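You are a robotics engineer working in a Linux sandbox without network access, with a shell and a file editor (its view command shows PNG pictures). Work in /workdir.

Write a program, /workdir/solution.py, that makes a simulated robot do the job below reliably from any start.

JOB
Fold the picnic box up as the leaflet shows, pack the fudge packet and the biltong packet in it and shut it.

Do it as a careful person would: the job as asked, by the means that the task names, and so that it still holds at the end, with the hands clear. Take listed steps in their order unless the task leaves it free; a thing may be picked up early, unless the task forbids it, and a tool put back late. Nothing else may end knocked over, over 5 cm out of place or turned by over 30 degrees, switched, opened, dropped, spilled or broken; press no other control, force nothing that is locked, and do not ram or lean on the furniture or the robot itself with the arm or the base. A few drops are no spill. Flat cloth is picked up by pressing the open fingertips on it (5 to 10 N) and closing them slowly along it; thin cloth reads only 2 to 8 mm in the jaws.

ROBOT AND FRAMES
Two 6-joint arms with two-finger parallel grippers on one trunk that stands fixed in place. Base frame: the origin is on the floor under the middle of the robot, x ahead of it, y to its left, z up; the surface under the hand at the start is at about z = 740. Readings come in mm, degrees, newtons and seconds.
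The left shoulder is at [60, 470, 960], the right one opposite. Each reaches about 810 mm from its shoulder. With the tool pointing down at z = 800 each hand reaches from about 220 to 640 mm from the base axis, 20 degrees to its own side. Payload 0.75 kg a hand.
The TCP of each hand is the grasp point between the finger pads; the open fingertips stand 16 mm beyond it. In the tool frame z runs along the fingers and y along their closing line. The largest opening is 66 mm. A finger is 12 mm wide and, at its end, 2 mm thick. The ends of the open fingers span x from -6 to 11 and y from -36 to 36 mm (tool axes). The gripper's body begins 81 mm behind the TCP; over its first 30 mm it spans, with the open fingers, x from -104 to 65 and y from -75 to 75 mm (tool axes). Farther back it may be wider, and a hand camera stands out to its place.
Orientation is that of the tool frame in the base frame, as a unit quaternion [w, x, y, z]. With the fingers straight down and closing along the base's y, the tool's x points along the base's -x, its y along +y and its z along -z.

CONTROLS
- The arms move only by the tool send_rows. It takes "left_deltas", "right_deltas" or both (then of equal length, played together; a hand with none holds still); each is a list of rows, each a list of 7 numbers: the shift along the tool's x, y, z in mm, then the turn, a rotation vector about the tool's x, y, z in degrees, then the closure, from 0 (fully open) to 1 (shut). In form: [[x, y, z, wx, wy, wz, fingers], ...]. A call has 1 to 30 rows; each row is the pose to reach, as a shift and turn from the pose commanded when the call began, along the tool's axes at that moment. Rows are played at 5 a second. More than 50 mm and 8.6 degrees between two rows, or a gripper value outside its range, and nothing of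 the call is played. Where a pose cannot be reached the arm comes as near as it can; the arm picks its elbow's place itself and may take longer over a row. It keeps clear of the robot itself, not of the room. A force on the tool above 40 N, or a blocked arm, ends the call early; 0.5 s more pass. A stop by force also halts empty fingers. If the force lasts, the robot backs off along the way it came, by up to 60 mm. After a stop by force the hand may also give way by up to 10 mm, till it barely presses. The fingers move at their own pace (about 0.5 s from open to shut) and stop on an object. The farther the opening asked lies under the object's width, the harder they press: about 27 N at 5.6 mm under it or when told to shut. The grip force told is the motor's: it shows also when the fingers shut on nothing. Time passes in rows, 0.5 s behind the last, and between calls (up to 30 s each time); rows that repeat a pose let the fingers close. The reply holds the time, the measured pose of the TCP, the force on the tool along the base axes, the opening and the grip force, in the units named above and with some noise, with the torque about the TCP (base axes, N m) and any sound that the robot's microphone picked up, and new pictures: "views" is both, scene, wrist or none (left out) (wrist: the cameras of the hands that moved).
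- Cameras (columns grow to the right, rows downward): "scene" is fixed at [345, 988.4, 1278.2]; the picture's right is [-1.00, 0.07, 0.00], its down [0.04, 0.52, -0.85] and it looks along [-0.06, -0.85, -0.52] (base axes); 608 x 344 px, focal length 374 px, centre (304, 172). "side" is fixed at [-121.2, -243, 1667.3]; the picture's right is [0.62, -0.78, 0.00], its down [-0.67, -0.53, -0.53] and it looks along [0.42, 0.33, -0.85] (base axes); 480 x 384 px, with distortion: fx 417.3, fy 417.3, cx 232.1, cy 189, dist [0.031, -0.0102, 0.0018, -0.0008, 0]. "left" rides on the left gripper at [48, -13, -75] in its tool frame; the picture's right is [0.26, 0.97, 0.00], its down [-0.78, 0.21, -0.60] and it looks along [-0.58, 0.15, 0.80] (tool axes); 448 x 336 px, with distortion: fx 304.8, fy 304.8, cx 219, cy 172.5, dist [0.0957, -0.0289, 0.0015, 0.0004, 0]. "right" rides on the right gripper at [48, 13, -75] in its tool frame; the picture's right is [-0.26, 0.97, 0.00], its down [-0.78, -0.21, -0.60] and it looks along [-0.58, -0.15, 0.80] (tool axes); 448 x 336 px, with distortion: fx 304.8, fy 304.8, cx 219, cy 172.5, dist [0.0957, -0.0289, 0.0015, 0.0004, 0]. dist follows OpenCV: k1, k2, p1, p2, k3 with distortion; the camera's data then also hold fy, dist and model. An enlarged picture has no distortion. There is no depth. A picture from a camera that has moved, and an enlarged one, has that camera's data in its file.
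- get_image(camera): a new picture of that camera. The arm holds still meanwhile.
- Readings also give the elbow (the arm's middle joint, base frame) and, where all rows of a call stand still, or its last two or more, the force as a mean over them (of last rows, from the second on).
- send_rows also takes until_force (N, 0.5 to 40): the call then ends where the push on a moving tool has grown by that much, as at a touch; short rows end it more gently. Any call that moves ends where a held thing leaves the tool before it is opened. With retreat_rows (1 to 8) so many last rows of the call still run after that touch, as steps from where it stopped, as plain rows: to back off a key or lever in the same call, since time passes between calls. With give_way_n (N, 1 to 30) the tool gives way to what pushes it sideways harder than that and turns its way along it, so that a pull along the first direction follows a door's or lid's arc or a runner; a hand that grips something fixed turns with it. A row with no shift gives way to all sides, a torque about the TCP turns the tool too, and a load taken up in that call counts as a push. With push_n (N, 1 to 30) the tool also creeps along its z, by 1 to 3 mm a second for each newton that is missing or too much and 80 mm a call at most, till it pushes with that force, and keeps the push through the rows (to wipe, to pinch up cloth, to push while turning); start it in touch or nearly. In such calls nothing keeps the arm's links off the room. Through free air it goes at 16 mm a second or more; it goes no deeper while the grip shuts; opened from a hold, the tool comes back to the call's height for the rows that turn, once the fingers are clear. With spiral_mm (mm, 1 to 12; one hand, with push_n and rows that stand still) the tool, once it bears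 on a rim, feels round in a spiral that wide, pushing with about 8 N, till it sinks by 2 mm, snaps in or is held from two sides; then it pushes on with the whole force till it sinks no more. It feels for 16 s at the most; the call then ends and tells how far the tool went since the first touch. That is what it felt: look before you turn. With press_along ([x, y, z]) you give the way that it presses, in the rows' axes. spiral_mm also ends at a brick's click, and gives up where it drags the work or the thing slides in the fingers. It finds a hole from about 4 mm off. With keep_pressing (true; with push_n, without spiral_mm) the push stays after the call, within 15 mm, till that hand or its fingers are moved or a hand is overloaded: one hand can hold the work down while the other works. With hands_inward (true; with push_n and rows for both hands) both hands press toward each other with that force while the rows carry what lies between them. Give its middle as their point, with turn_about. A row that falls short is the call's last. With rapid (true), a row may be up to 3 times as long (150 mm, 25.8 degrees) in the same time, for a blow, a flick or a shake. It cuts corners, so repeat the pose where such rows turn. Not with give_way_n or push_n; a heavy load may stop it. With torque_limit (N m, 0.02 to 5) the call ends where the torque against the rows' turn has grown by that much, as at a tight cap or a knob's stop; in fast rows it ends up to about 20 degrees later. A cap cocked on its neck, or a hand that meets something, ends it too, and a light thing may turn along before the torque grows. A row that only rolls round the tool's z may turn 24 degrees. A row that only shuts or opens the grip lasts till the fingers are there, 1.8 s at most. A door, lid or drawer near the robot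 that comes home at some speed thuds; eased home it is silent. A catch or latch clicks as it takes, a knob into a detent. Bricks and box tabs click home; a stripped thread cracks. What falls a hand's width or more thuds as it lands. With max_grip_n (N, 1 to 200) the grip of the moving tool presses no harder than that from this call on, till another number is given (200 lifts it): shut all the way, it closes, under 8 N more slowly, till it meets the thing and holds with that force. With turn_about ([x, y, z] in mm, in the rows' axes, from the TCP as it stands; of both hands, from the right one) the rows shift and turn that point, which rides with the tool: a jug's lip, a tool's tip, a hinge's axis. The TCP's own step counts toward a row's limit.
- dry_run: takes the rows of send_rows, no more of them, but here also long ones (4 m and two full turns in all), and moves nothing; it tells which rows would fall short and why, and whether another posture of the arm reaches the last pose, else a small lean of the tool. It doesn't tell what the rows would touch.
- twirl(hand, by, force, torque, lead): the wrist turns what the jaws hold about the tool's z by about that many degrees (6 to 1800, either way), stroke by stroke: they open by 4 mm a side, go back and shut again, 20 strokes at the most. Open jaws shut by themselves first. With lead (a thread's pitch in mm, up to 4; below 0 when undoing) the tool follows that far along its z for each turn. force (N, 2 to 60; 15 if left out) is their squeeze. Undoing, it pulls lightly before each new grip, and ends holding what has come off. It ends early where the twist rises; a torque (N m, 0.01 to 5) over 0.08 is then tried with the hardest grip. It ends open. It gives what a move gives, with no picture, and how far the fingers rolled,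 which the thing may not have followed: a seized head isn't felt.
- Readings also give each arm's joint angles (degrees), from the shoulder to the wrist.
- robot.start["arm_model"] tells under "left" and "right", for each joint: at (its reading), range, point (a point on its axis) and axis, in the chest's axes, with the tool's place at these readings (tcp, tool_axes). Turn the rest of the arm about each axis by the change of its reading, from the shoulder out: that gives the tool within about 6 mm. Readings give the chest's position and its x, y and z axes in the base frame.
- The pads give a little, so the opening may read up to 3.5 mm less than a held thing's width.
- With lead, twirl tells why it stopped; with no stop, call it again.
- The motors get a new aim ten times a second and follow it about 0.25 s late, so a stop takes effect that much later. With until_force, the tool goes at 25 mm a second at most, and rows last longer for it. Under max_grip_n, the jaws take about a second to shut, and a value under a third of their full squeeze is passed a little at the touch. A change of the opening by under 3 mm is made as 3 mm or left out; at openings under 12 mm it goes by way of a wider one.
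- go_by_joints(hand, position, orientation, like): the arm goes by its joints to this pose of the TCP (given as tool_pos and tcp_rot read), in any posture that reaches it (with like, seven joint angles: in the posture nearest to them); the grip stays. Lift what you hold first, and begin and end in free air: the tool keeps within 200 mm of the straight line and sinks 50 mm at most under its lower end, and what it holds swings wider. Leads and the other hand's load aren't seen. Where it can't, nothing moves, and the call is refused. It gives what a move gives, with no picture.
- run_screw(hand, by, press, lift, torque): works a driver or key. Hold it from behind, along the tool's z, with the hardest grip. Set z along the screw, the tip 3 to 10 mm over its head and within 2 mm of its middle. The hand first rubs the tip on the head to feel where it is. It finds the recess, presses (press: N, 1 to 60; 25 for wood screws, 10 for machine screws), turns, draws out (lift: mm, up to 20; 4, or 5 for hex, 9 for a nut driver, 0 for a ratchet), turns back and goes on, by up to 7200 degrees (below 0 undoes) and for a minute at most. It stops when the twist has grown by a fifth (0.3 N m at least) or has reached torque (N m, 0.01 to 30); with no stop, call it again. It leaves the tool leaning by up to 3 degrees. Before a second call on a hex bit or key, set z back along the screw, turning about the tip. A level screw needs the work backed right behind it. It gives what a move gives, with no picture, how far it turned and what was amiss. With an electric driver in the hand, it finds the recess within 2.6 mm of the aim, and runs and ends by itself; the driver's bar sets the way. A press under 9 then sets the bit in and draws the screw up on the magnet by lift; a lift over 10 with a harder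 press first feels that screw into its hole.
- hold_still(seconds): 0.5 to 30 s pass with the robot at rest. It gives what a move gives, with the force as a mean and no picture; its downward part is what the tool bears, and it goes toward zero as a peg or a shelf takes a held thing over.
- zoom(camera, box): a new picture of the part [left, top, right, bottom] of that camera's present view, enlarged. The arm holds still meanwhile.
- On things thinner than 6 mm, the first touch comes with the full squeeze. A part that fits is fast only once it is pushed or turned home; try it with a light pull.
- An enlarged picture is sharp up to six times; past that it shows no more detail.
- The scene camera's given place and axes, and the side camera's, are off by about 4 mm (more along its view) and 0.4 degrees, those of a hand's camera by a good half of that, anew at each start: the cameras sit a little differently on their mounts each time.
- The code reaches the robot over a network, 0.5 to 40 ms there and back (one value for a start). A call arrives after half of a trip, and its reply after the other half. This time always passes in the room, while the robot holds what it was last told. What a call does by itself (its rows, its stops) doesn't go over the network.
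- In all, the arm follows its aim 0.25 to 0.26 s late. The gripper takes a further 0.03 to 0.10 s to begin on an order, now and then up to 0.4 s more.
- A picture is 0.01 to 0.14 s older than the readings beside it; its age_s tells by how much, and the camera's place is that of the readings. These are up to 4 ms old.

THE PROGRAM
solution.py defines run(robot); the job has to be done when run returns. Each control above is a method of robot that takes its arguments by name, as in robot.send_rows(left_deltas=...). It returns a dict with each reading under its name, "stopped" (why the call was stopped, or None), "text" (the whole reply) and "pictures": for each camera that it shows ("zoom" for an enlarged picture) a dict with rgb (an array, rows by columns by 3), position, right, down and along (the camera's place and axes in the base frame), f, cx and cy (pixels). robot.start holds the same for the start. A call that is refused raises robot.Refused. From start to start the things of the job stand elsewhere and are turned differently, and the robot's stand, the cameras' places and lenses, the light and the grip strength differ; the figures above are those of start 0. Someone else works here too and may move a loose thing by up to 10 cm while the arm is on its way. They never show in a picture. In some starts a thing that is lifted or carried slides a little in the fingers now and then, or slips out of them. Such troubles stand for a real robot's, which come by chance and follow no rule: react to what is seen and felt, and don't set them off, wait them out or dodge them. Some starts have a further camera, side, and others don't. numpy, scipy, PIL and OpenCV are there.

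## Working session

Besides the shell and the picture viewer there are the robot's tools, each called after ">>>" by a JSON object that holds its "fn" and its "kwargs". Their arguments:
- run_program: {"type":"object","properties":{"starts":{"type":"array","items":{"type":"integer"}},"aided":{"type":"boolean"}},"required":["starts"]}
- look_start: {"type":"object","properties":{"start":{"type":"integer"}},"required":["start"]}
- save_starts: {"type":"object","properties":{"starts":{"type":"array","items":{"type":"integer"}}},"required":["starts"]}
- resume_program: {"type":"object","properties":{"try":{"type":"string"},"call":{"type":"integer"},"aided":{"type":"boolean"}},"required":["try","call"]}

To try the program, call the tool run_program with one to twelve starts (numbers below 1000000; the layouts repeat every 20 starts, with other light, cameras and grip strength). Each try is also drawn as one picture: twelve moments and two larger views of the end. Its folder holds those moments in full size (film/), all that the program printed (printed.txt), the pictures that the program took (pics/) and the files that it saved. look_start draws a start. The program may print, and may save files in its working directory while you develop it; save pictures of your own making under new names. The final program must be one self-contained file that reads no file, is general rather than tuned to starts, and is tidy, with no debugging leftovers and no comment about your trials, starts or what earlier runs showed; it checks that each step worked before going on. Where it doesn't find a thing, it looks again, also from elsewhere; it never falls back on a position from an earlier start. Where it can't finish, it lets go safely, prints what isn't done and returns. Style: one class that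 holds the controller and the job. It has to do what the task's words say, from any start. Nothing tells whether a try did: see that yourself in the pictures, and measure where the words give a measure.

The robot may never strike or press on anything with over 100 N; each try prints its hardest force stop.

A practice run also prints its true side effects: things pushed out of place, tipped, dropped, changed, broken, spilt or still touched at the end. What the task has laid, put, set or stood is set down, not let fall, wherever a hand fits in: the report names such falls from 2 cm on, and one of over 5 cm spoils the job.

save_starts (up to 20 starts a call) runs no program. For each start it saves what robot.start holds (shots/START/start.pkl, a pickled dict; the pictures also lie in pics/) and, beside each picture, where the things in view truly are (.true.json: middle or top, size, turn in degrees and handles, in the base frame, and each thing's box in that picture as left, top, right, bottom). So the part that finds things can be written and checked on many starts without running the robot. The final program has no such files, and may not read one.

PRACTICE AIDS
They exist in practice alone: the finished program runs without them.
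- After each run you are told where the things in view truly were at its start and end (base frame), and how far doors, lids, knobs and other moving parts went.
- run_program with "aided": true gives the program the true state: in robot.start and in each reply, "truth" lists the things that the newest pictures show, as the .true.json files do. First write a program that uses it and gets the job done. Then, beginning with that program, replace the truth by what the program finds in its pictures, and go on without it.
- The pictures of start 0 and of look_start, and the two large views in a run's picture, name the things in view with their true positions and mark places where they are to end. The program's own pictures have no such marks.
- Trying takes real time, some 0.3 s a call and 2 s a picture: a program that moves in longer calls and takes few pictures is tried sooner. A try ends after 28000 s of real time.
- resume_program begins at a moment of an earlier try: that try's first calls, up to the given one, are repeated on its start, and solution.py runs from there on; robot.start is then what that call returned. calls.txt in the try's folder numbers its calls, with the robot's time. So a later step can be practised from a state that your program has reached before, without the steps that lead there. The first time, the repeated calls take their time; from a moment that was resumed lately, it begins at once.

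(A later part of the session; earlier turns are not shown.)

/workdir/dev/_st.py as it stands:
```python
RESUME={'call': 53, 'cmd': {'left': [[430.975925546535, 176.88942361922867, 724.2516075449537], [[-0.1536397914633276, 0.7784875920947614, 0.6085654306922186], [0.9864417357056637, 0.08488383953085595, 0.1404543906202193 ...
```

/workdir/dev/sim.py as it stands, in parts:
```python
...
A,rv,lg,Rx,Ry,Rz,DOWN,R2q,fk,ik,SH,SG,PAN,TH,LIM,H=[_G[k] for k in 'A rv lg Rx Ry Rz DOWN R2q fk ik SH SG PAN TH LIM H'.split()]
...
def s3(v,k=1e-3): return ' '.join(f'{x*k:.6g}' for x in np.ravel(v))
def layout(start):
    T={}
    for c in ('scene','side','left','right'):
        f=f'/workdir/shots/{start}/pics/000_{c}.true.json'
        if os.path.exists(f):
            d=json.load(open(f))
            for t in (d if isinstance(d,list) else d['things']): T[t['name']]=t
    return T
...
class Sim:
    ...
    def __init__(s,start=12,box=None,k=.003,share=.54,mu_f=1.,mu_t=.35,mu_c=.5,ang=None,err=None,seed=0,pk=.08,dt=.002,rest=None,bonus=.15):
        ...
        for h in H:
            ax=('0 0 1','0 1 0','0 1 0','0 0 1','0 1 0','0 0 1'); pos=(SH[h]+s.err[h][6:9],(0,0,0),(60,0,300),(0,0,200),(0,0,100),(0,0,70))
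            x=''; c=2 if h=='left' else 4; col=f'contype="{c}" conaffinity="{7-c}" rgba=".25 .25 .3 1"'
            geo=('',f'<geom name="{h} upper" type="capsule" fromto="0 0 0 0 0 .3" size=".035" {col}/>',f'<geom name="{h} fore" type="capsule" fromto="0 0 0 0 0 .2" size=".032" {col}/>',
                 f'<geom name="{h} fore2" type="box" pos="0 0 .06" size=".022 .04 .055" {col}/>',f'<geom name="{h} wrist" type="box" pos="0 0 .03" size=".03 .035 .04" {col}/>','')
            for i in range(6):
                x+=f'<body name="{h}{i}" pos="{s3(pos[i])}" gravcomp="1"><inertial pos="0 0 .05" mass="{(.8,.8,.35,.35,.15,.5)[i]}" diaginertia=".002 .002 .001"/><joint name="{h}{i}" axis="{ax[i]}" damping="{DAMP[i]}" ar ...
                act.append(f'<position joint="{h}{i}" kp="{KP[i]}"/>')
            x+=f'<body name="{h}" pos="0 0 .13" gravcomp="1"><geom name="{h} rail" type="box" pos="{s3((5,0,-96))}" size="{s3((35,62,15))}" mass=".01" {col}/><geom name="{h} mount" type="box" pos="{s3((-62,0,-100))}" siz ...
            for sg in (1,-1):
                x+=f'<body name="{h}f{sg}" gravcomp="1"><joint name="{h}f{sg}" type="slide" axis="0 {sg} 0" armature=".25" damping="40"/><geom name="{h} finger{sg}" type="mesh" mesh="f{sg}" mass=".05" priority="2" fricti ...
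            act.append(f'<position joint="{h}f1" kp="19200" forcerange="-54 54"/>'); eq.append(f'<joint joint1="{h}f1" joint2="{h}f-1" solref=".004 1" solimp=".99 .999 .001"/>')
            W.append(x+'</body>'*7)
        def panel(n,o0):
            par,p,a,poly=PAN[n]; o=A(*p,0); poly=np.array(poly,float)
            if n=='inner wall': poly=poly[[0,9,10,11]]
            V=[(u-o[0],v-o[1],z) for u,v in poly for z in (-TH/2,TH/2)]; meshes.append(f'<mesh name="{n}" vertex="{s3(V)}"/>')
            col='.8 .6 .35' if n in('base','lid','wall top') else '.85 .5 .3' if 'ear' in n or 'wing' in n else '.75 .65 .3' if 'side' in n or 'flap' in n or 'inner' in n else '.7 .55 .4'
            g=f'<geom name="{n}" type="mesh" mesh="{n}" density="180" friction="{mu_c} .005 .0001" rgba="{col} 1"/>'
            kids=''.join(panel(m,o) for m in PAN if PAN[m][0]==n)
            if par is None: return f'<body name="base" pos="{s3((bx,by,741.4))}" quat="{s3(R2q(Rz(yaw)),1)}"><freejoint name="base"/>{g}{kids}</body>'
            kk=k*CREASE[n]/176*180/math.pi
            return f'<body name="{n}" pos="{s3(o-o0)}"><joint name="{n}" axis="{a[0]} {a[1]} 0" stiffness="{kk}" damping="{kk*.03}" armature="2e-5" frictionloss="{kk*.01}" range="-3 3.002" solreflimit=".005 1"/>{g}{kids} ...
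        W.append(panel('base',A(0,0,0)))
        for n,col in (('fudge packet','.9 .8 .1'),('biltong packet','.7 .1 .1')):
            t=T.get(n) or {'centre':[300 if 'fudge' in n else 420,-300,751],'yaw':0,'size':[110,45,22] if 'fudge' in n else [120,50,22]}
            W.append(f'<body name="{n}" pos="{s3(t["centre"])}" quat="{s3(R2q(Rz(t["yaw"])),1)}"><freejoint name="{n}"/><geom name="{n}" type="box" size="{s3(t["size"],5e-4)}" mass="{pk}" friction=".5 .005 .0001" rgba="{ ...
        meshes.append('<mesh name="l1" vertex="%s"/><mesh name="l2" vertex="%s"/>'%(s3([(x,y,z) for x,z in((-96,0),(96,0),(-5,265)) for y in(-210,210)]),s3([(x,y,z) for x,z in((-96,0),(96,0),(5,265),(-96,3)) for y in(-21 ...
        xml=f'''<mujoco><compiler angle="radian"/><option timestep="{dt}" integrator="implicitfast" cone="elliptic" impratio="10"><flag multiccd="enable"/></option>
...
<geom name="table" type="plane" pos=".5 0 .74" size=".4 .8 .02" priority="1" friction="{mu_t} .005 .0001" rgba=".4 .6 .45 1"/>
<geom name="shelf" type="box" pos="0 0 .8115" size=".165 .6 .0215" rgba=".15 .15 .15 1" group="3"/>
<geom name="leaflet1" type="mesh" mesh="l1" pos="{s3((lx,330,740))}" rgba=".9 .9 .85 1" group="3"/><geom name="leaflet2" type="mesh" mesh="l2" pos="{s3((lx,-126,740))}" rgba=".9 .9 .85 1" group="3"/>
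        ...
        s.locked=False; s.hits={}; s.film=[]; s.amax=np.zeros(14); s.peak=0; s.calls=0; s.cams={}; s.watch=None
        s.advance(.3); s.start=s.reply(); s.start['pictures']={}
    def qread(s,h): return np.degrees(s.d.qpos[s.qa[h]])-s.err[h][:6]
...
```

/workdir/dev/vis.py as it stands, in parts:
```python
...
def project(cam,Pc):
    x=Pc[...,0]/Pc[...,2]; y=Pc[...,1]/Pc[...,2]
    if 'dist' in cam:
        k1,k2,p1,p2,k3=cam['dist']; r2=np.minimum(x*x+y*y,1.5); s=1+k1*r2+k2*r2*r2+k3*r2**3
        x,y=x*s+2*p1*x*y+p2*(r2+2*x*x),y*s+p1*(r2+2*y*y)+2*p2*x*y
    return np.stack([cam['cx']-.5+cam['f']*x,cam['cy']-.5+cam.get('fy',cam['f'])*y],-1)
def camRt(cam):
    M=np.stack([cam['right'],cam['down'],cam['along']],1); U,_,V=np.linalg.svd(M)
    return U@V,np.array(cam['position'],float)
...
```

View /workdir/dev/m.png

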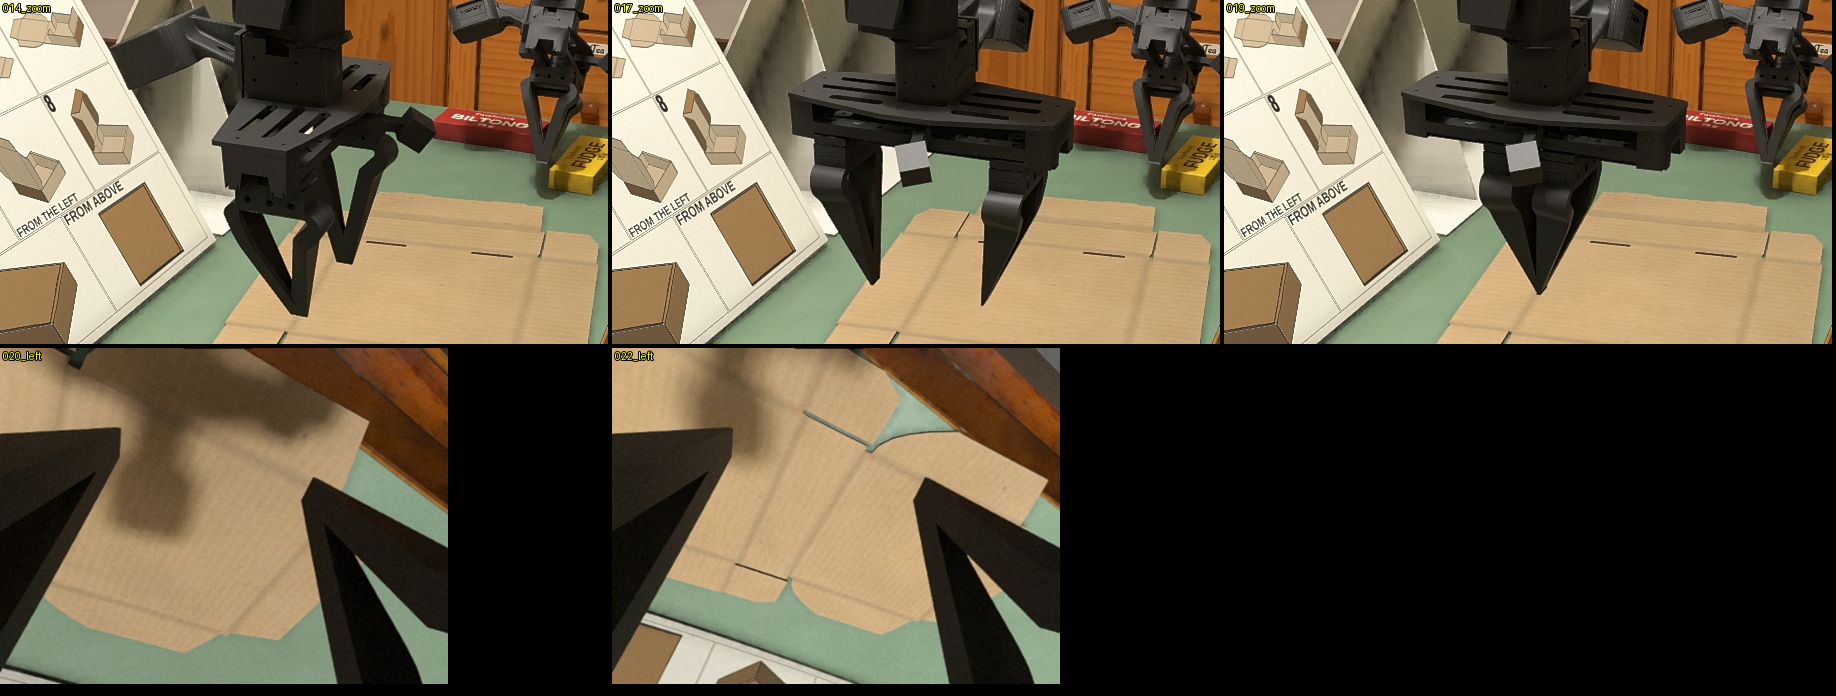

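```bash
cd /workdir; python3 - <<'EOF'
s=open('dev/sim.py').read()
s=s.replace('pos="{s3((5,0,-96))}" size="{s3((35,62,15))}"','pos="{s3((2.5,0,-96))}" size="{s3((25,75,15))}"').replace('pos="{s3((-62,0,-100))}" size="{s3((42,24,19))}"','pos="{s3((-62,0,-128))}" size="{s3((42,24,24))}"').replace('{s3((50,-13 if h=="left" else 13,-88))}" size="{s3((15,12,14))}"','{s3((52,-13 if h=="left" else 13,-84))}" size="{s3((13,10,13))}"').replace('size=".165 .6 .0215"','size=".158 .6 .0215"')
open('dev/sim.py','w').write(s)
EOF
cat > dev/t.py <<'EOF'
import sys; sys.path.insert(0,'/workdir/dev')
from sim import *
import pickle
for f in ('lib','kin','vis'): exec(open(f'/workdir/dev/{f}.py').read())
tiles=[]
for k in range(20):
    T=layout(k); s=pickle.load(open(f'shots/{k}/start.pkl','rb'))
    out=f"{k:2d} box {T['picnic box']['centre'][:2]} {T['picnic box']['yaw']:4.0f}"
    for n in ('fudge packet','biltong packet'):
        if n not in T: out+=' | unseen'; continue
        t=T[n]; R=Rz(t['yaw']); e=np.abs(R[:2,:2])@A(*t['size'][:2])/2; out+=f" | x {t['centre'][0]-e[0]:.0f}..{t['centre'][0]+e[0]:.0f} y {t['centre'][1]-e[1]:.0f}..{t['centre'][1]+e[1]:.0f}"
    print(out,[(n[:4],t['centre'][:2]) for n,t in T.items() if 'leaflet' in n],[n for n in T if 'picnic' not in n and 'packet' not in n and 'soap mould leaflet'!=n])
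    X,Y=np.meshgrid(np.arange(700,60,-4.),np.arange(700,-520,-4.),indexing='ij'); P=np.stack([X,Y,X*0+740],-1); im=np.zeros(X.shape+(3,),np.uint8)
    for c in ('side','scene'):
        cam=s['pictures'][c]; R,t=camRt(cam); Pc=(P-t)@R; x=project(cam,Pc).astype('f'); w=cv2.remap(cam['rgb'],x[...,0],x[...,1],cv2.INTER_LINEAR); w[Pc[...,2]<0]=0
        im=np.where((w.astype(int).sum(2)>np.minimum(200,im.astype(int).sum(2)))[...,None],w,im)
    for y in (0,-200): im[:,int((700-y)/4)]=255
    for x in (200,480): im[int((700-x)/4)]=255
    cv2.putText(im,str(k),(3,14),0,.5,(255,255,0),1); tiles.append(im)
cv2.imwrite('dev/m.png',np.vstack([np.hstack(tiles[i:i+5]) for i in range(0,20,5)])[...,::-1])
EOF
python3 dev/t.py | sed 's/\.0//g'
```

```text
 0 box [320, 197]   -6 | x 201..257 y -201..-87 | x 318..386 y -258..-132 [('picn', [574, 311]), ('soap', [576, -126])] []
 1 box [281, 186]   19 | x 259..325 y -282..-166 | x 346..448 y -204..-74 [('soap', [576, -126]), ('picn', [574, 311])] []
 2 box [382, 243]   18 | x 307..381 y -92..26 | x 466..550 y -108..22 [('picn', [672, 412])] []
 3 box [364, 154]    9 | x 290..338 y -190..-78 | x 371..485 y -199..-75 [('picn', [624, 361])] []
 4 box [372, 127]   -5 | x 279..333 y -208..-94 | x 379..471 y -276..-146 [] []
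 5 box [385, 211]   -1 | x 217..293 y -125..-7 | x 358..478 y -96..-44 [('picn', [624, 411])] []
 6 box [373, 155]   -4 | x 284..346 y -222..-106 | x 369..489 y -248..-126 [('picn', [674, 311])] []
 7 box [311, 183]   21 | x 218..324 y -164..-50 | x 357..487 y -162..-70 [('picn', [624, 361]), ('soap', [626, -76])] []
 8 box [259, 76]   12 | x 193..275 y -317..-199 | x 332..426 y -352..-222 [('picn', [574, 261])] []
 9 box [361, 187]   13 | x 294..342 y -187..-75 | x 364..468 y -242..-114 [('picn', [624, 311])] []
10 box [367, 135]  -14 | x 330..398 y -264..-146 | x 426..556 y -309..-221 [] []
11 box [354, 186]    4 | x 221..303 y -136..-18 | x 331..423 y -245..-115 [('picn', [624, 361])] []
12 box [375, 124]    8 | x 278..330 y -249..-137 | x 363..485 y -286..-230 [('soap', [676, -126])] []
13 box [371, 88]  -17 | x 283..359 y -309..-191 | x 385..437 y -388..-268 [] []
14 box [333, 95]   23 | x 270..316 y -334..-224 | x 372..440 y -333..-207 [('soap', [626, -226])] []
15 box [336, 21]    0 | x 258..376 y -268..-184 | x 278..398 y -415..-295 [('soap', [626, -226])] []
16 box [378, 150]   30 | x 343..459 y -320..-260 | x 378..508 y -186..-102 [] []
17 box [400, 122]    0 | x 323..399 y -233..-115 | x 416..542 y -350..-240 [('soap', [726, -176])] []
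18 box [363, 75]    3 | x 270..384 y -188..-134 | x 432..488 y -264..-142 [('soap', [626, -126])] []
19 box [365, 109]   34 | x 330..412 y -280..-162 | x 431..535 y -207..-79 [] []
```

View /workdir/dev/m.png

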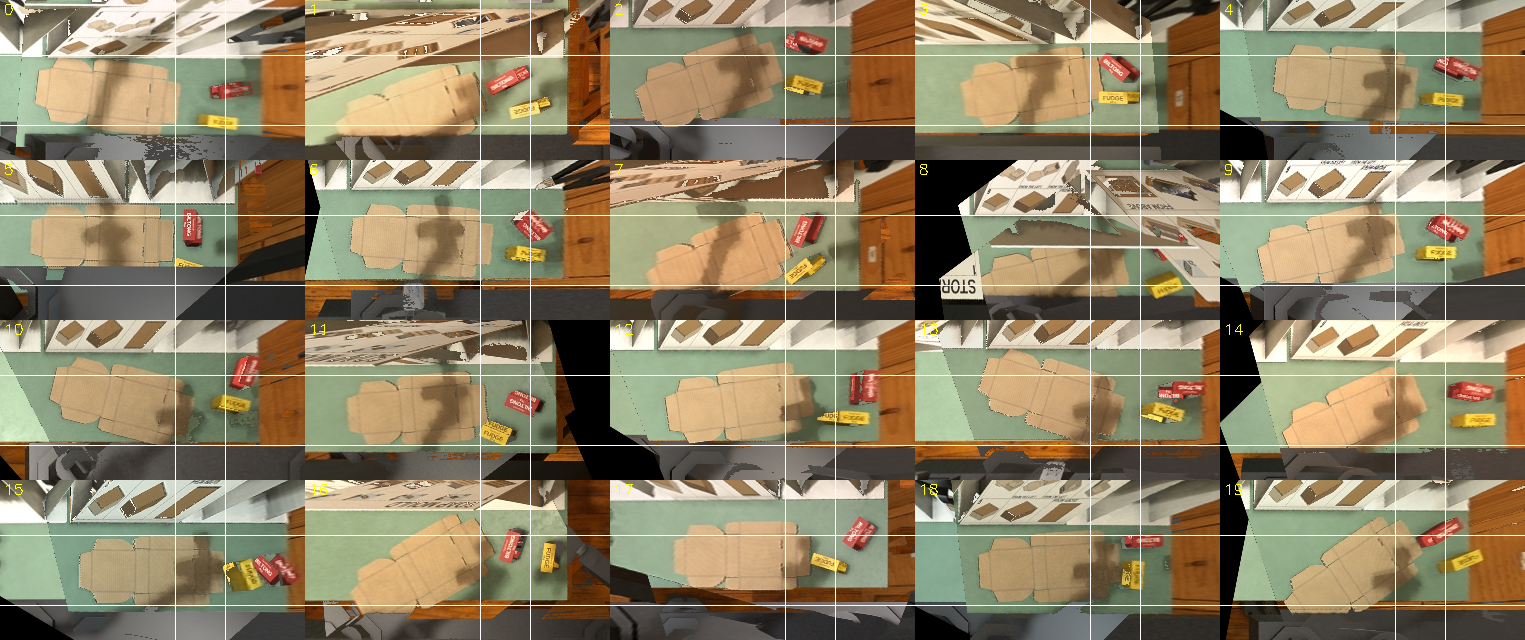

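```bash
cd /workdir; ls dev runs; wc -l dev/*.py; cat dev/arm.py dev/prim.py
```

```text
dev:
_st.py
arm.py
ba.py
blank.png
blank_raw.png
cal.py
e1.py
e10.py
e11.py
e12.py
e13.py
e14.py
e15.py
e16.py
e17.py
e2.py
e3.py
e4.py
e5.py
e6.py
e7.py
e8.py
e9.py
geo.py
kin.py
lib.py
loc
m.png
m2.png
mk
mont.py
prim.py
rs
scene0.png
scene12.png
scene18.png
scene6.png
show
sim.py
st1.py
stiff.py
summ.py
t.py
tail.py
vis.py

runs:
002_start5
003_start6
004_start18
005_start12
005_start18
005_start4
006_start12
006_start18
007_start12
007_start18
008_start18
009_start12
010_start12
011_start12
012_start12
013_start12
014_start12
015_start12
016_start12
017_start12
018_start12
019_start12
020_start12
021_start12
022_start12
023_start12
024_start12
025_start18
026_start12
027_start12
028_start12
    1 dev/_st.py
   99 dev/arm.py
   38 dev/ba.py
   32 dev/cal.py
   23 dev/e1.py
   15 dev/e10.py
   10 dev/e11.py
   25 dev/e12.py
   37 dev/e13.py
   17 dev/e14.py
   45 dev/e15.py
    7 dev/e16.py
   22 dev/e17.py
   28 dev/e2.py
   20 dev/e3.py
   25 dev/e4.py
   20 dev/e5.py
   18 dev/e6.py
   17 dev/e7.py
   12 dev/e8.py
   10 dev/e9.py
   42 dev/geo.py
   36 dev/kin.py
   85 dev/lib.py
   16 dev/mont.py
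   23 dev/prim.py
  157 dev/sim.py
   54 dev/st1.py
   11 dev/stiff.py
   17 dev/summ.py
   20 dev/t.py
    7 dev/tail.py
   91 dev/vis.py
 1080 total
FRIC=A(.3,.68,.3,.1,.2,.3)
KJ=A(60,265,227,60,45,10.4)*math.pi/180
CALS={18:{'left':[-0.92,0.3,0.54,2.97,0.72,2.5,7.82,-1.54,3.34],'right':[0.32,0.16,-0.12,-1.4,1.39,-0.76,3.86,3.73,-0.08]},
      12:{'left':[-0.97,-0.09,0.81,2.76,-0.12,-2.97,5.78,-2.93,2.96],'right':[-0.55,0.59,-0.46,0.96,2.76,-5.55,7.22,0.15,3.06]}}
def TIP(y=0): return A(2.5,y,16)
Z3=np.zeros(3)
class Hand:
    def __init__(s,c,h,cal):
        s.c,s.h=c,h; s.dq,s.sh=A(*cal[:6]),A(*cal[6:9]); s.dir=np.zeros(6); s.trim=A(0,-.2,.1,0,-.1,0)
        s.q=s.qm(); s.g=c.g[h]; s.load=np.zeros(6); s.F=np.zeros(3)
    def qm(s): return ik(s.h,*s.c.meas(s.h))
    def fk(s,q): p,R=fk(s.h,q+s.dq); return p+s.sh,R
    def ik(s,p,R):
        q=ik(s.h,p-s.sh,R)
        if q is None: raise ValueError(f'{s.h} unreachable {p}')
        q=q-s.dq
        if (q<LIM[:,0]+1).any() or (q>LIM[:,1]-1).any(): raise ValueError(f'{s.h} joint limit {q} at {p}')
        return q
    def pose(s): return s.fk(s.qm())
    def goal(s): return s.fk(s.q)
    def at(s,pt): p,R=s.pose(); return p+R@pt
    def bend(s,q,F,pt):
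        if not F.any(): return np.zeros(6)
        p,R,J,_,_=fk(s.h,q+s.dq,True)
        return J.T@np.r_[F,np.cross(R@pt,F)]/1000/KJ
    def line(s,wps,pt=Z3,mm=25,deg=6,dF=5):
        p0,R0=s.goal(); p0=p0+R0@pt; g=s.g; F0=s.F; out=[]
        for w in wps:
            p,R,g1,F=(list(w)+[None]*3)[:4]
            p=p0 if p is None else p; R=R0 if R is None else R; g=g if g1 is None else g1; F=F0 if F is None else A(*F)
            d=lg(R0.T@R); n=max(1,math.ceil(np.linalg.norm(p-p0)/mm),math.ceil(np.linalg.norm(d)/deg),math.ceil(np.linalg.norm(F-F0)/dF))
            for i in range(1,n+1):
                Ri=R0@rv(d*i/n); q=s.ik(p0+(p-p0)*i/n-Ri@pt,Ri); Fi=F0+(F-F0)*i/n
                out.append((q,g,Fi,s.bend(q,Fi,pt)))
            p0,R0,F0=p,R,F
        return out
    def joint(s,p,R,g=None,pt=Z3):
        q0,q1=s.q,s.ik(p-R@pt,R); n=1; g=s.g if g is None else g
        while True:
            P=[fk(s.h,q0+(q1-q0)*i/n) for i in range(n+1)]
            if all(np.linalg.norm(a[0]-b[0])<=33 and np.linalg.norm(lg(a[1].T@b[1]))<=6.2 for a,b in zip(P,P[1:])): break
            n+=1
        return [(q0+(q1-q0)*i/n,g,Z3,np.zeros(6)) for i in range(1,n+1)]
    def stay(s,g=None): return [(s.q,s.g if g is None else g,s.F,s.load)]
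    def rows(s,path):
        out=[]
        for q,g,F,load in path:
            s.dir=np.clip(s.dir+(q+load-s.q-s.load)/0.12,-1,1); s.q,s.g,s.F,s.load=q,g,F,load
            out.append((*fk(s.h,q+load+s.dir*FRIC+s.trim),g))
        return out
class Two:
    def __init__(s,c,cal):
        s.c=c; s.L=Hand(c,'left',cal['left']); s.R=Hand(c,'right',cal['right']); c.two=s
        if c.RS:
            for a in (s.L,s.R):
                q,g,d,t,F,l=c.RS['two'][a.h]; a.q,a.g,a.dir,a.trim,a.F,a.load=A(*q),g,A(*d),A(*t),A(*F),A(*l)
    def run(s,L=None,R=None,hold=0,**kw):
        r=s.c.play({a.h:a.rows(p+[p[-1]]*hold) for a,p in ((s.L,L),(s.R,R)) if p},**kw)
        for k in r:
            if 'reach' in k or 'short' in k or 'clear' in k: print('!!',k,r[k])
        if r['stopped']: raise RuntimeError(r['stopped'])
        return r
    def go(s,a,path,**kw): return s.run(**{a.h[0].upper():path},**kw)
    def settle(s,*hands,n=3,tol=1.2,rot=.5):
        for k in range(n):
            paths={}
            for a in hands:
                e=a.q-a.qm(); d=a.goal()[0]-a.pose()[0]
                if np.linalg.norm(d)>tol or np.linalg.norm(lg(a.goal()[1].T@a.pose()[1]))>rot:
                    step=np.where(np.abs(e)>0.08,e*.8,0)
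                    a.dir=np.where(step!=0,np.sign(step),a.dir); a.trim=np.clip(a.trim+step,-2,2)
                    paths[a.h[0].upper()]=a.stay()
            if not paths: break
            s.run(**paths)
    def state(s): return {a.h:(a.q.tolist(),a.g,a.dir.tolist(),a.trim.tolist(),a.F.tolist(),a.load.tolist()) for a in (s.L,s.R)}
class Scene:
    def __init__(s,c,T):
        s.c,s.T=c,T; s.upd()
    def upd(s):
        t=s.c.truth; s.B=A(*t['picnic box']['centre']); s.B[2]=740; yaw=t['picnic box']['yaw']
        ps=[(A(*t[n]['pivot']),v) for n,v in (('front wall',-91.5),('back wall',91.7)) if n in t and t[n]['t']==t['picnic box']['t']]
        if len(ps)==2:
            d=ps[1][0]-ps[0][0]; yaw=(yaw+np.degrees(np.arctan2(-d[0],d[1])))/2
        s.Q=Rz(yaw)
    def W(s,u,v,z): return s.B+s.Q@A(u,v,z)
    def inv(s,p): return s.Q.T@(p-s.B)
    def look(s,tag,cam='scene',at=(0,0,50),w=450):
        c=s.c; c.zoom_at(cam,s.W(*at),w); b=c.truth['picnic box']
        print(f"[{len(c.log)-1+c.call0}] {tag} t={c.r['time']}",{k:v for k,v in c.angles().items() if abs(v)>0.5},b['centre'],b['yaw'],b['tilt'])
    def tip(s,a,pt,tag=''):
        p,R=a.goal(); print(f"   {tag} {a.h} tip {s.inv(a.at(pt))} goal {s.inv(p+R@pt)} F {s.c.force(a.h)} gap {s.c.r[a.h+'_finger_gap']}")
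    def tips(s,a,tag=''):
        g=s.c.r[a.h+'_finger_gap']
        print(f"   {tag} {a.h} +y {s.inv(a.at(TIP(g/2)))} -y {s.inv(a.at(TIP(-g/2)))} F {s.Q.T@s.c.force(a.h)} T {s.Q.T@A(*s.c.r[a.h+'_ft_torque'])*100} gap {g} gf {s.c.r[a.h+'_grasp_force']} dq {a.q-a.qm()}")
def tipzoom(c,h,pt,w=36):
    if globals().get('LOCAL'): a=getattr(c.two,h[0].upper()); c.zoom_at('scene',a.at(pt),w*3); return
    cam=c.cams[h]; Rm=np.array([[.26,.97,0],[-.78,.21,-.6],[-.58,.15,.8]] if h=='left' else [[-.26,.97,0],[-.78,-.21,-.6],[-.58,-.15,.8]])
    d=Rm@(pt-A(48,-13 if h=='left' else 13,-75)); u,v=219+304.8*d[0]/d[2],172.5+304.8*d[1]/d[2]; r=w/2*304.8/d[2]
    c.zoom(h,[u-r,v-r*.75,u+r,v+r*.75])
def upright(n,sign=1):
    # tool pointing down, +y finger (sign 1) on the side n
    z=A(0,0,-1); y=n*sign; return np.c_[np.cross(y,z),y,z]
def lean(n,a): return rv(np.cross(n,A(0,0,1))*a)   # turns n upward by a
def pinch(T,a,hp,n,Ln,sign,top,rest=0,grip=8,lk=None,N=22,steps=None):
    c=T.c; e=6.5; gap=min(66,Ln*math.cos(math.radians(rest))+e+9); foot=hp-n*e; foot[2]=742.8; R0=upright(n,sign); r0=-math.degrees(math.asin(2.8/gap))
    tip=lambda g:TIP(-sign*g/2)
    T.go(a,a.joint(foot+A(0,0,45),lean(n,r0)@R0,1-gap/66,tip(gap)))
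    T.go(a,a.line([(foot+A(0,0,6),)],tip(gap),10)); T.settle(a)
    T.go(a,a.line([(foot,),(None,None,None,(0,0,-N))],tip(gap),3))
    h=Ln*math.sin(math.radians(rest)); g=e+Ln*math.cos(math.radians(rest))
    P=a.line([(foot,None,1)],tip(g)); T.go(a,P*7,max_grip_n=grip); lk and lk('shut')
    for goal in steps or [top]:
        P=[]
        while rest<goal-1e-6:
            rest=min(goal,rest+3); b=math.radians(rest); x,z=e+Ln*math.cos(b),Ln*math.sin(b)-2.8; g=math.sqrt(x*x+z*z-h*h)
            Rn=lean(n,math.degrees(math.atan2(z,x)-math.atan2(h,g)))@R0; q=a.ik(foot-Rn@tip(g),Rn); P.append((q,1,a.F,a.bend(q,a.F,tip(g))))
        T.go(a,P); lk and lk(goal)
    g=c.r[a.h+'_finger_gap']; g1=min(66,g+5)
    T.go(a,a.line([(foot,None,1-g1/66)],tip(g1))*2,max_grip_n=200); T.go(a,a.line([(foot,None,None,Z3),(foot+A(0,0,8),)],tip(g1),dF=9))
    T.go(a,a.line([(foot+A(0,0,45),lean(n,8)@R0)],tip(g1),15,5))
def arcp(hp,n,a,r,H=0,V=0):
    b=math.radians(a); return (hp+n*(r*math.cos(b)+1.4*math.sin(b))+A(0,0,r*math.sin(b)-1.4*math.cos(b)),None,None,-H*n+A(0,0,V))
```

```bash
cd /workdir; cat dev/st1.py dev/e16.py dev/loc dev/mk dev/rs dev/show; cat dev/vis.py
```

```text
def sd(a): return math.sin(math.radians(a))
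def cd(a): return math.cos(math.radians(a))
class X:
    def __init__(s,c,cal):
        s.c=c; s.T=Two(c,cal); s.L,s.R=s.T.L,s.T.R; s.S=Scene(c,s.T)
    def W(s,*p): return s.S.W(*p)
    def look(s,tag,at=(0,0,40),w=400,cam='scene'): s.S.look(tag,cam,at,w); s.S.upd()
    def ang(s,n): return s.c.truth[n]['now']
    def go(s,a,wps,pt=Z3,mm=25,deg=6,dF=5,**kw): return s.T.go(a,a.line(wps,pt,mm,deg,dF),**kw)
    def hop(s,a,p,R,g,pt,z=830):
        p0,R0=a.goal(); p0=p0+R0@pt
        if p0[2]<z-3: s.go(a,[(A(p0[0],p0[1],z),None,None,Z3)],pt,dF=99)
        s.T.go(a,a.joint(A(p[0],p[1],max(z,p[2])),R,g,pt))
        if p[2]<z: s.go(a,[(p,)],pt,20)
    def hold(s,a,u,v,R,N=25,z=830):
        t=TIP(); s.hop(a,s.W(u,v,14),s.S.Q@R,1,t,z); s.go(a,[(s.W(u,v,2.8),),(None,None,None,(0,0,-N))],t,5)
    def free(s,a,z=830):
        t=TIP(); s.go(a,[(None,None,None,Z3)],t,dF=10); p,R=a.goal(); p=p+R@t; s.go(a,[(A(p[0],p[1],z),)],t)
    def park(s,a):
        k=1 if a.h=='left' else -1; s.free(a); s.T.go(a,a.joint(A(330,k*290+60,900),Rx(-k*10)@DOWN,None))
    def raise_(s,a,name,hp,n,Ln,sign,rest,G=50,roll=5,H=6,first=24):
        # leaves the finger engaged with the panel at about 60 degrees
        o=TIP(sign*G/2); R=lean(n,-roll)@upright(n,sign)@np.eye(3); R=lean(n,-roll)@upright(n,sign); tab=A(0,0,-1.4)
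        s.hop(a,hp+n*(Ln+8)+A(0,0,8),R,1-G/66,o)
        for k in range(6):
            r=rest(); e=Ln*cd(r)+1.4*sd(r); h=min(Ln*sd(r),8); z=Ln*sd(r)-h
            s.go(a,[(hp+n*(Ln+8)+A(0,0,z+3),),(hp+n*(Ln+6)+tab+A(0,0,z),None,None,(0,0,-3 if z==0 else 0))],o,4)
            s.go(a,[(hp+n*e+tab+A(0,0,z),),(None,None,None,-H*n+A(0,0,-1))],o,3,dF=2)
            def edge(b): p=arcp(hp,n,b,Ln,H); p[0][2]-=h; return p
            top=first if r<4 else 60
            s.go(a,[edge(b) for b in np.linspace(r+2,top,int((top-r)/5)+1)],o)
            off=(a.at(o)-a.goal()[0]-a.goal()[1]@o)@n; gf=s.c.r[a.h+'_grasp_force']; print(f'   {name} try {k} from {r} to {top}: off {off:.1f} gf {gf}')
            if top==60 and off>-8: return o,h
            s.go(a,[(None,None,None,Z3),(hp+n*(Ln+8)+A(0,0,Ln*sd(top)),)],o,8,dF=3); s.look('lift',s.S.inv(hp),260)
        raise RuntimeError('no lift')
    def side(s,k):
        name='right side' if k>0 else 'left side'; L,R=s.L,s.R; Q=s.S.Q
        s.hold(R,-45*k,-5,Rx(32)@DOWN); hp=s.W(86.5*k,35,1.4); n=Q@A(k,0,0)
        o,h=s.raise_(L,name,hp,n,53.2,-k,lambda:s.ang(name))
        s.go(L,[arcp(hp,n,*x) for x in ((72,45,5),(85,42,4),(100,40,4),(115,40,4,-2),(131,40,4,-4))],o); s.look('over',(60*k,0,40),300)
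        s.go(L,[(hp+n*-10+A(0,0,40),None,None,Z3),(hp+n*35+A(0,0,40),),(hp+n*35+A(0,0,85),)],o,14); s.free(R); s.look(name)
    def ear(s,a,ku,kv,sign,flat=True):
        name=f"{'right' if ku>0 else 'left'} {'back' if kv>0 else 'front'} ear"; Q=s.S.Q; b=s.ang('right side' if ku>0 else 'left side')
        R=upright(Q@A(ku,0,0),sign); P=lambda u,v,z:s.W(u*ku,v*kv,z); i=lambda g:TIP(-sign*g/2)
        wall=86.5+50*cd(b)
        s.hop(a,P(wall+16,126,26),R,1,i(0))
        s.go(a,[(P(88,128,26),),(P(64,116,26),)],i(0),10); s.look('half',(70*ku,90*kv,30),260)
        s.go(a,[(P(64,116,26),None,1)],i(0))
        path=[]
        for u,v,g in ((58,110,22),(53,100,44),(50,90,66),(48,78,66),(48,66,66),(50,54,66)):
            q=a.ik(P(u,v,26)-R@i(g),R); path.append((q,1-g/66,Z3,np.zeros(6)))
        s.T.go(a,path); s.look('round',(70*ku,90*kv,30),260)
        s.T.go(a,a.line([(P(86,54,26),None,.5)],i(0))+a.stay(.75)+a.stay(1)*4 if False else [(a.ik(P(86,54,26)-R@i(0),R),g,Z3,np.zeros(6)) for g in (.2,.4,.6,.8,1,1,1)]); s.look('flat',(70*ku,90*kv,30),260); print('   gap',s.c.r[a.h+'_finger_gap'],s.c.r[a.h+'_grasp_force'])
        s.T.go(a,a.stay(.5)+a.stay(.2)); s.go(a,[(P(86,54,90),)],i(0),16); s.look(name)
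def main(c,robot):
    x=X(c,CALS[12]); L,R=x.L,x.R
    x.side(1); x.side(-1)
    x.hold(R,0,-30,Rx(32)@DOWN,18)
    x.ear(L,1,1,-1); x.ear(L,-1,1,1)
    x.free(R); x.park(R); x.hold(L,0,30,Rx(-25)@DOWN,18)
    x.ear(R,1,-1,1); x.ear(R,-1,-1,-1)
#!/usr/bin/env python3
# loc 'Sim args' files... : run main() on the local replica
import sys,time,traceback; sys.path.insert(0,'/workdir/dev')
from sim import *
for f in ('lib','kin','vis','arm'): exec(open(f'/workdir/dev/{f}.py').read())
t0=time.time(); rb=eval(f'Sim({sys.argv[1]})'); c=Ctl(rb); LOCAL=True; VIEW=dict(az=100,el=20)
for k in range(20): CALS[k]={h:[0]*9 for h in H}
Ctl.zoom_at=lambda s,cam,P,w:(s.note(rb.get_image('x')),rb.snap(str(len(s.log)-1),at=P,width=w,**VIEW))
for f in sys.argv[2:]: exec(open(f).read())
try: main(c,rb)
except Exception: traceback.print_exc(limit=-3)
finally:
    print(f'{time.time()-t0:.1f}s real, {rb.d.time:.0f}s sim, peak {rb.peak:.0f}',{'|'.join(k):float(v) for k,v in rb.hits.items() if any(w in k[0]+k[1] for w in ('rail','mount','cam','wrist','fore','upper','shelf','leaflet')) or ('finger' in k[0] and 'finger' in k[1] and k[0][0]!=k[1][0]) or ('packet' in k[0]+k[1] and 'table' not in k)}); rb.save()
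#!/bin/bash
cd /workdir; cat dev/lib.py dev/kin.py dev/vis.py "$@" dev/tail.py > solution.py; python3 -m py_compile solution.py; date
#!/usr/bin/env python3
# rs RUN CALL files... : build solution.py for a resume from that call
import sys,pickle,subprocess
run,call=sys.argv[1],int(sys.argv[2])
L=pickle.load(open(f'/workdir/runs/{run}/log.pkl','rb'))
off=L[0].get('call0',0); i=call-off
k=max(j for j in range(i+1) if 'cmd' in L[j])
truth={}
for r in L[:i+1]:
    for t in r.get('truth',[]) or []: truth[t['name'].replace('picnic box ','')]=dict(t,t=r.get('time'))
cams={n:{k:(v.tolist() if hasattr(v,'tolist') else v) for k,v in p.items() if k!='rgb'}|{'shape':p['rgb'].shape if 'rgb' in p else p['shape']} for n,p in L[0]['cams'].items()} if 'cams' in L[0] else {n:{k:(v.tolist() if hasattr(v,'tolist') else v) for k,v in p.items() if k!='rgb'}|{'shape':p['rgb'].shape} for n,p in L[0]['pictures'].items()}
st={'call':call,'cmd':{h:[x.tolist() for x in v] for h,v in L[k]['cmd'].items()},'two':L[k].get('two'),'g':L[k].get('g'),'truth':truth,'cams':cams,
    'r':{a:b for a,b in L[k].items() if a not in('pictures','truth','cmd','text','two','cams','arm_model')}}
open('/workdir/dev/_st.py','w').write('RESUME='+repr(st).replace('array(','np.array(')+'\n')
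subprocess.run(['/workdir/dev/mk','dev/_st.py',*sys.argv[3:]])
#!/bin/bash
# show [cols] [scale] [first] : output and montage of the newest run
cd /workdir; rm -f dev/m.png; D=$(ls -d runs/* | tail -1); cat $D/out.txt; F=$(ls $D/pics/*.png | grep -v /000_ | tail -n +${3:-1}); [ -n "$F" ] && python3 dev/mont.py dev/m.png ${1:-3} ${2:-0.7} $F; date
import cv2
TH=2.8
def mir(P): return [(-u,v) for u,v in P][::-1]
def flipv(P): return [(u,-v) for u,v in P][::-1]
_side=[(86.5,-88.3),(139.7,-88.3),(139.7,88.3),(86.5,88.3)]
_ear=[(89.5,88.2),(137.7,88.2),(137.7,128),(127.7,147.5),(89.5,147.5)]
_wing=[(82.2,151),(90,152.5),(99.5,158.5),(109,169),(118,183),(126.7,200),(126.7,293),(82.2,310.5)]
PAN={ # parent, hinge point, hinge axis, outline (ccw)
 'base':(None,(0,0),(1,0),[(-86.5,-91.5),(86.5,-91.5),(86.5,91.7),(-86.5,91.7)]),
 'right side':('base',(86.5,0),(0,-1),_side),
 'left side':('base',(-86.5,0),(0,1),mir(_side)),
 'right back ear':('right side',(0,88.2),(1,0),_ear),
 'left back ear':('left side',(0,88.2),(1,0),mir(_ear)),
 'right front ear':('right side',(0,-88.2),(-1,0),flipv(_ear)),
 'left front ear':('left side',(0,-88.2),(-1,0),mir(flipv(_ear))),
 'front wall':('base',(0,-91.5),(-1,0),[(-88,-144.5),(88,-144.5),(88,-91.5),(-88,-91.5)]),
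 'wall top':('front wall',(0,-144.5),(-1,0),[(-84,-151.3),(84,-151.3),(84,-144.5),(-84,-144.5)]),
 'inner wall':('wall top',(0,-151.3),(-1,0),[(-81.5,-202.5),(-66,-202.5),(-63.5,-205.3),(-32.5,-205.3),(-30,-202.5),(30,-202.5),(32.5,-205.3),(63.5,-205.3),(66,-202.5),(81.5,-202.5),(83.7,-151.3),(-83.7,-151.3)]),
 'back wall':('base',(0,91.7),(1,0),[(-86.5,91.7),(86.5,91.7),(86.5,144.7),(-86.5,144.7)]),
 'lid':('back wall',(0,144.7),(1,0),[(-82.2,144.7),(82.2,144.7),(82.2,318.1),(-82.2,318.1)]),
 'right lid wing':('lid',(82.2,0),(0,-1),_wing),
 'left lid wing':('lid',(-82.2,0),(0,1),mir(_wing)),
 'lid flap':('lid',(0,318.1),(1,0),[(-77.5,318.1),(77.5,318.1),(65.7,361.5),(-65.7,361.5)]),
}
def poses(ang):
    T={}
    for n,(par,p,a,_) in PAN.items():
        if par is None: T[n]=(np.eye(3),A(0,0,TH/2)); continue
        R0,t0=T[par]; R=rv(A(*a,0)*ang.get(n,0.)); o=A(*p,0)
        T[n]=(R0@R,t0+R0@(o-R@o))
    return T
def project(cam,Pc):
    x=Pc[...,0]/Pc[...,2]; y=Pc[...,1]/Pc[...,2]
    if 'dist' in cam:
        k1,k2,p1,p2,k3=cam['dist']; r2=np.minimum(x*x+y*y,1.5); s=1+k1*r2+k2*r2*r2+k3*r2**3
        x,y=x*s+2*p1*x*y+p2*(r2+2*x*x),y*s+p1*(r2+2*y*y)+2*p2*x*y
    return np.stack([cam['cx']-.5+cam['f']*x,cam['cy']-.5+cam.get('fy',cam['f'])*y],-1)
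def camRt(cam):
    M=np.stack([cam['right'],cam['down'],cam['along']],1); U,_,V=np.linalg.svd(M)
    return U@V,np.array(cam['position'],float)
def draw(cam,Rc,tc,ang,scale=2,img=None,col=(0,0,255)):
    if img is None: img=cv2.resize(cam['rgb'],None,fx=scale,fy=scale,interpolation=cv2.INTER_CUBIC)
    T=poses(ang)
    for n,(_,_,_,poly) in PAN.items():
        R,t=T[n]; P=np.c_[np.array(poly),np.full(len(poly),TH/2)]@R.T+t
        for a,b in zip(P,np.roll(P,-1,0)):
            Pc=(np.linspace(a,b,12)-tc)@Rc
            ok=(Pc[:,2]>10)&(np.hypot(Pc[:,0],Pc[:,1])<1.2*Pc[:,2])
            if ok.sum()>1: cv2.polylines(img,[((project(cam,Pc[ok])+.5)*scale*8-4).astype(np.int32)],False,col,1,cv2.LINE_AA,3)
    return img
def flat_samples(step=5):
    m=np.zeros((6200,3200),np.uint8); out=[]
    polys=[np.array(v[3],float) for v in PAN.values()]
    def inside(p): return any(cv2.pointPolygonTest(P.astype('f'),(float(p[0]),float(p[1])),False)>=0 for P in polys)
    for P in polys:
        for a,b in zip(P,np.roll(P,-1,0)):
            L=np.linalg.norm(b-a)
            if L<8: continue
            d=(b-a)/L; n=A(d[1],-d[0])
            for s in np.arange(3,L-2.9,step):
                p=a+d*s
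                if not inside(p+n*1) and not inside(p+n*7): out.append(np.r_[p,d,n])
    return np.array(out)
FS=flat_samples()
def fit_flat(cam,Rc,tc,sig_t=15.,sig_r=5.,verbose=False):
    rgb=cv2.GaussianBlur(cam['rgb'].astype('f'),(0,0),0.8)
    S=rgb.sum(2); F=(rgb[...,0]-rgb[...,1])/(S+40); hh,ww=S.shape
    R0,t0=Rc.copy(),tc.copy()
    P=np.c_[FS[:,:2],np.full(len(FS),TH)]; D=np.c_[FS[:,2:4],0*FS[:,0]]; N=np.c_[FS[:,4:6],0*FS[:,0]]
    for rng in (60,40,25,12,6,4,4):
        Pp=P.copy(); vis=((tc-P)*N).sum(1)>0; Pp[vis,2]=TH/2
        Pc=(Pp-tc)@Rc; ok=(Pc[:,2]>20)&(np.hypot(Pc[:,0],Pc[:,1])<1.0*Pc[:,2])
        Pp,Pc=Pp[ok],Pc[ok]; x=project(cam,Pc); d=project(cam,Pc+D[ok]@Rc)-x; d/=np.linalg.norm(d,axis=1)[:,None]
        n=np.c_[d[:,1],-d[:,0]]; n*=np.sign(((project(cam,Pc+N[ok]@Rc)-x)*n).sum(1))[:,None]
        s=np.arange(-rng-6,rng+6.1,.5); X=(x[:,None]+s[None,:,None]*n[:,None]).astype('f')
        f=cv2.remap(F,X[...,0],X[...,1],cv2.INTER_LINEAR,borderValue=np.nan); br=cv2.remap(S,X[...,0],X[...,1],cv2.INTER_LINEAR,borderValue=0)
        g=f[:,9:-15]-f[:,15:-9]; wide=f[:,:-24]-f[:,24:]
        good=(br[:,:-24]>130)&(br[:,24:]>100)&(wide>0.05)&(f[:,:-24]<0.16)
        g=np.where(good&np.isfinite(g),g,0); k=(g*np.exp(-(s[12:-12]/rng/1.5)**2)).argmax(1); i=np.arange(len(k))
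        sel=g[i,k]>0.02; e=s[12:-12][k]
        if sel.sum()<8: return Rc,tc,0,9,None
        Pp,n,tgt=Pp[sel],n[sel],(x+e[:,None]*n)[sel]
        for it in range(6):
            res=lambda R,t:((project(cam,(Pp-t)@R)-tgt)*n).sum(1)
            r=res(Rc,tc); J=np.stack([(res(Rc,tc+e*.01)-r)/.01 for e in np.eye(3)]+[(res(rv(e*.01)@Rc,tc)-r)/.01 for e in np.eye(3)],1)
            sc=max(0.7,rng/4/(1+it*.5)); w=1/(1+(r/sc)**2)**2/sc**2*0.3
            pr=np.r_[tc-t0,lg(Rc@R0.T)]; Wp=np.diag([1/sig_t**2]*3+[1/sig_r**2]*3)
            Hs=J.T@(J*w[:,None])+Wp; dx=-np.linalg.solve(Hs,J.T@(w*r)+Wp@pr)
            tc=tc+dx[:3]; Rc=rv(dx[3:])@Rc
    inl=np.abs(r)<1.5
    return Rc,tc,int(inl.sum()),float(np.sqrt(np.mean(r[inl]**2))) if inl.any() else 9,(Pp[inl],n[inl],tgt[inl])
```

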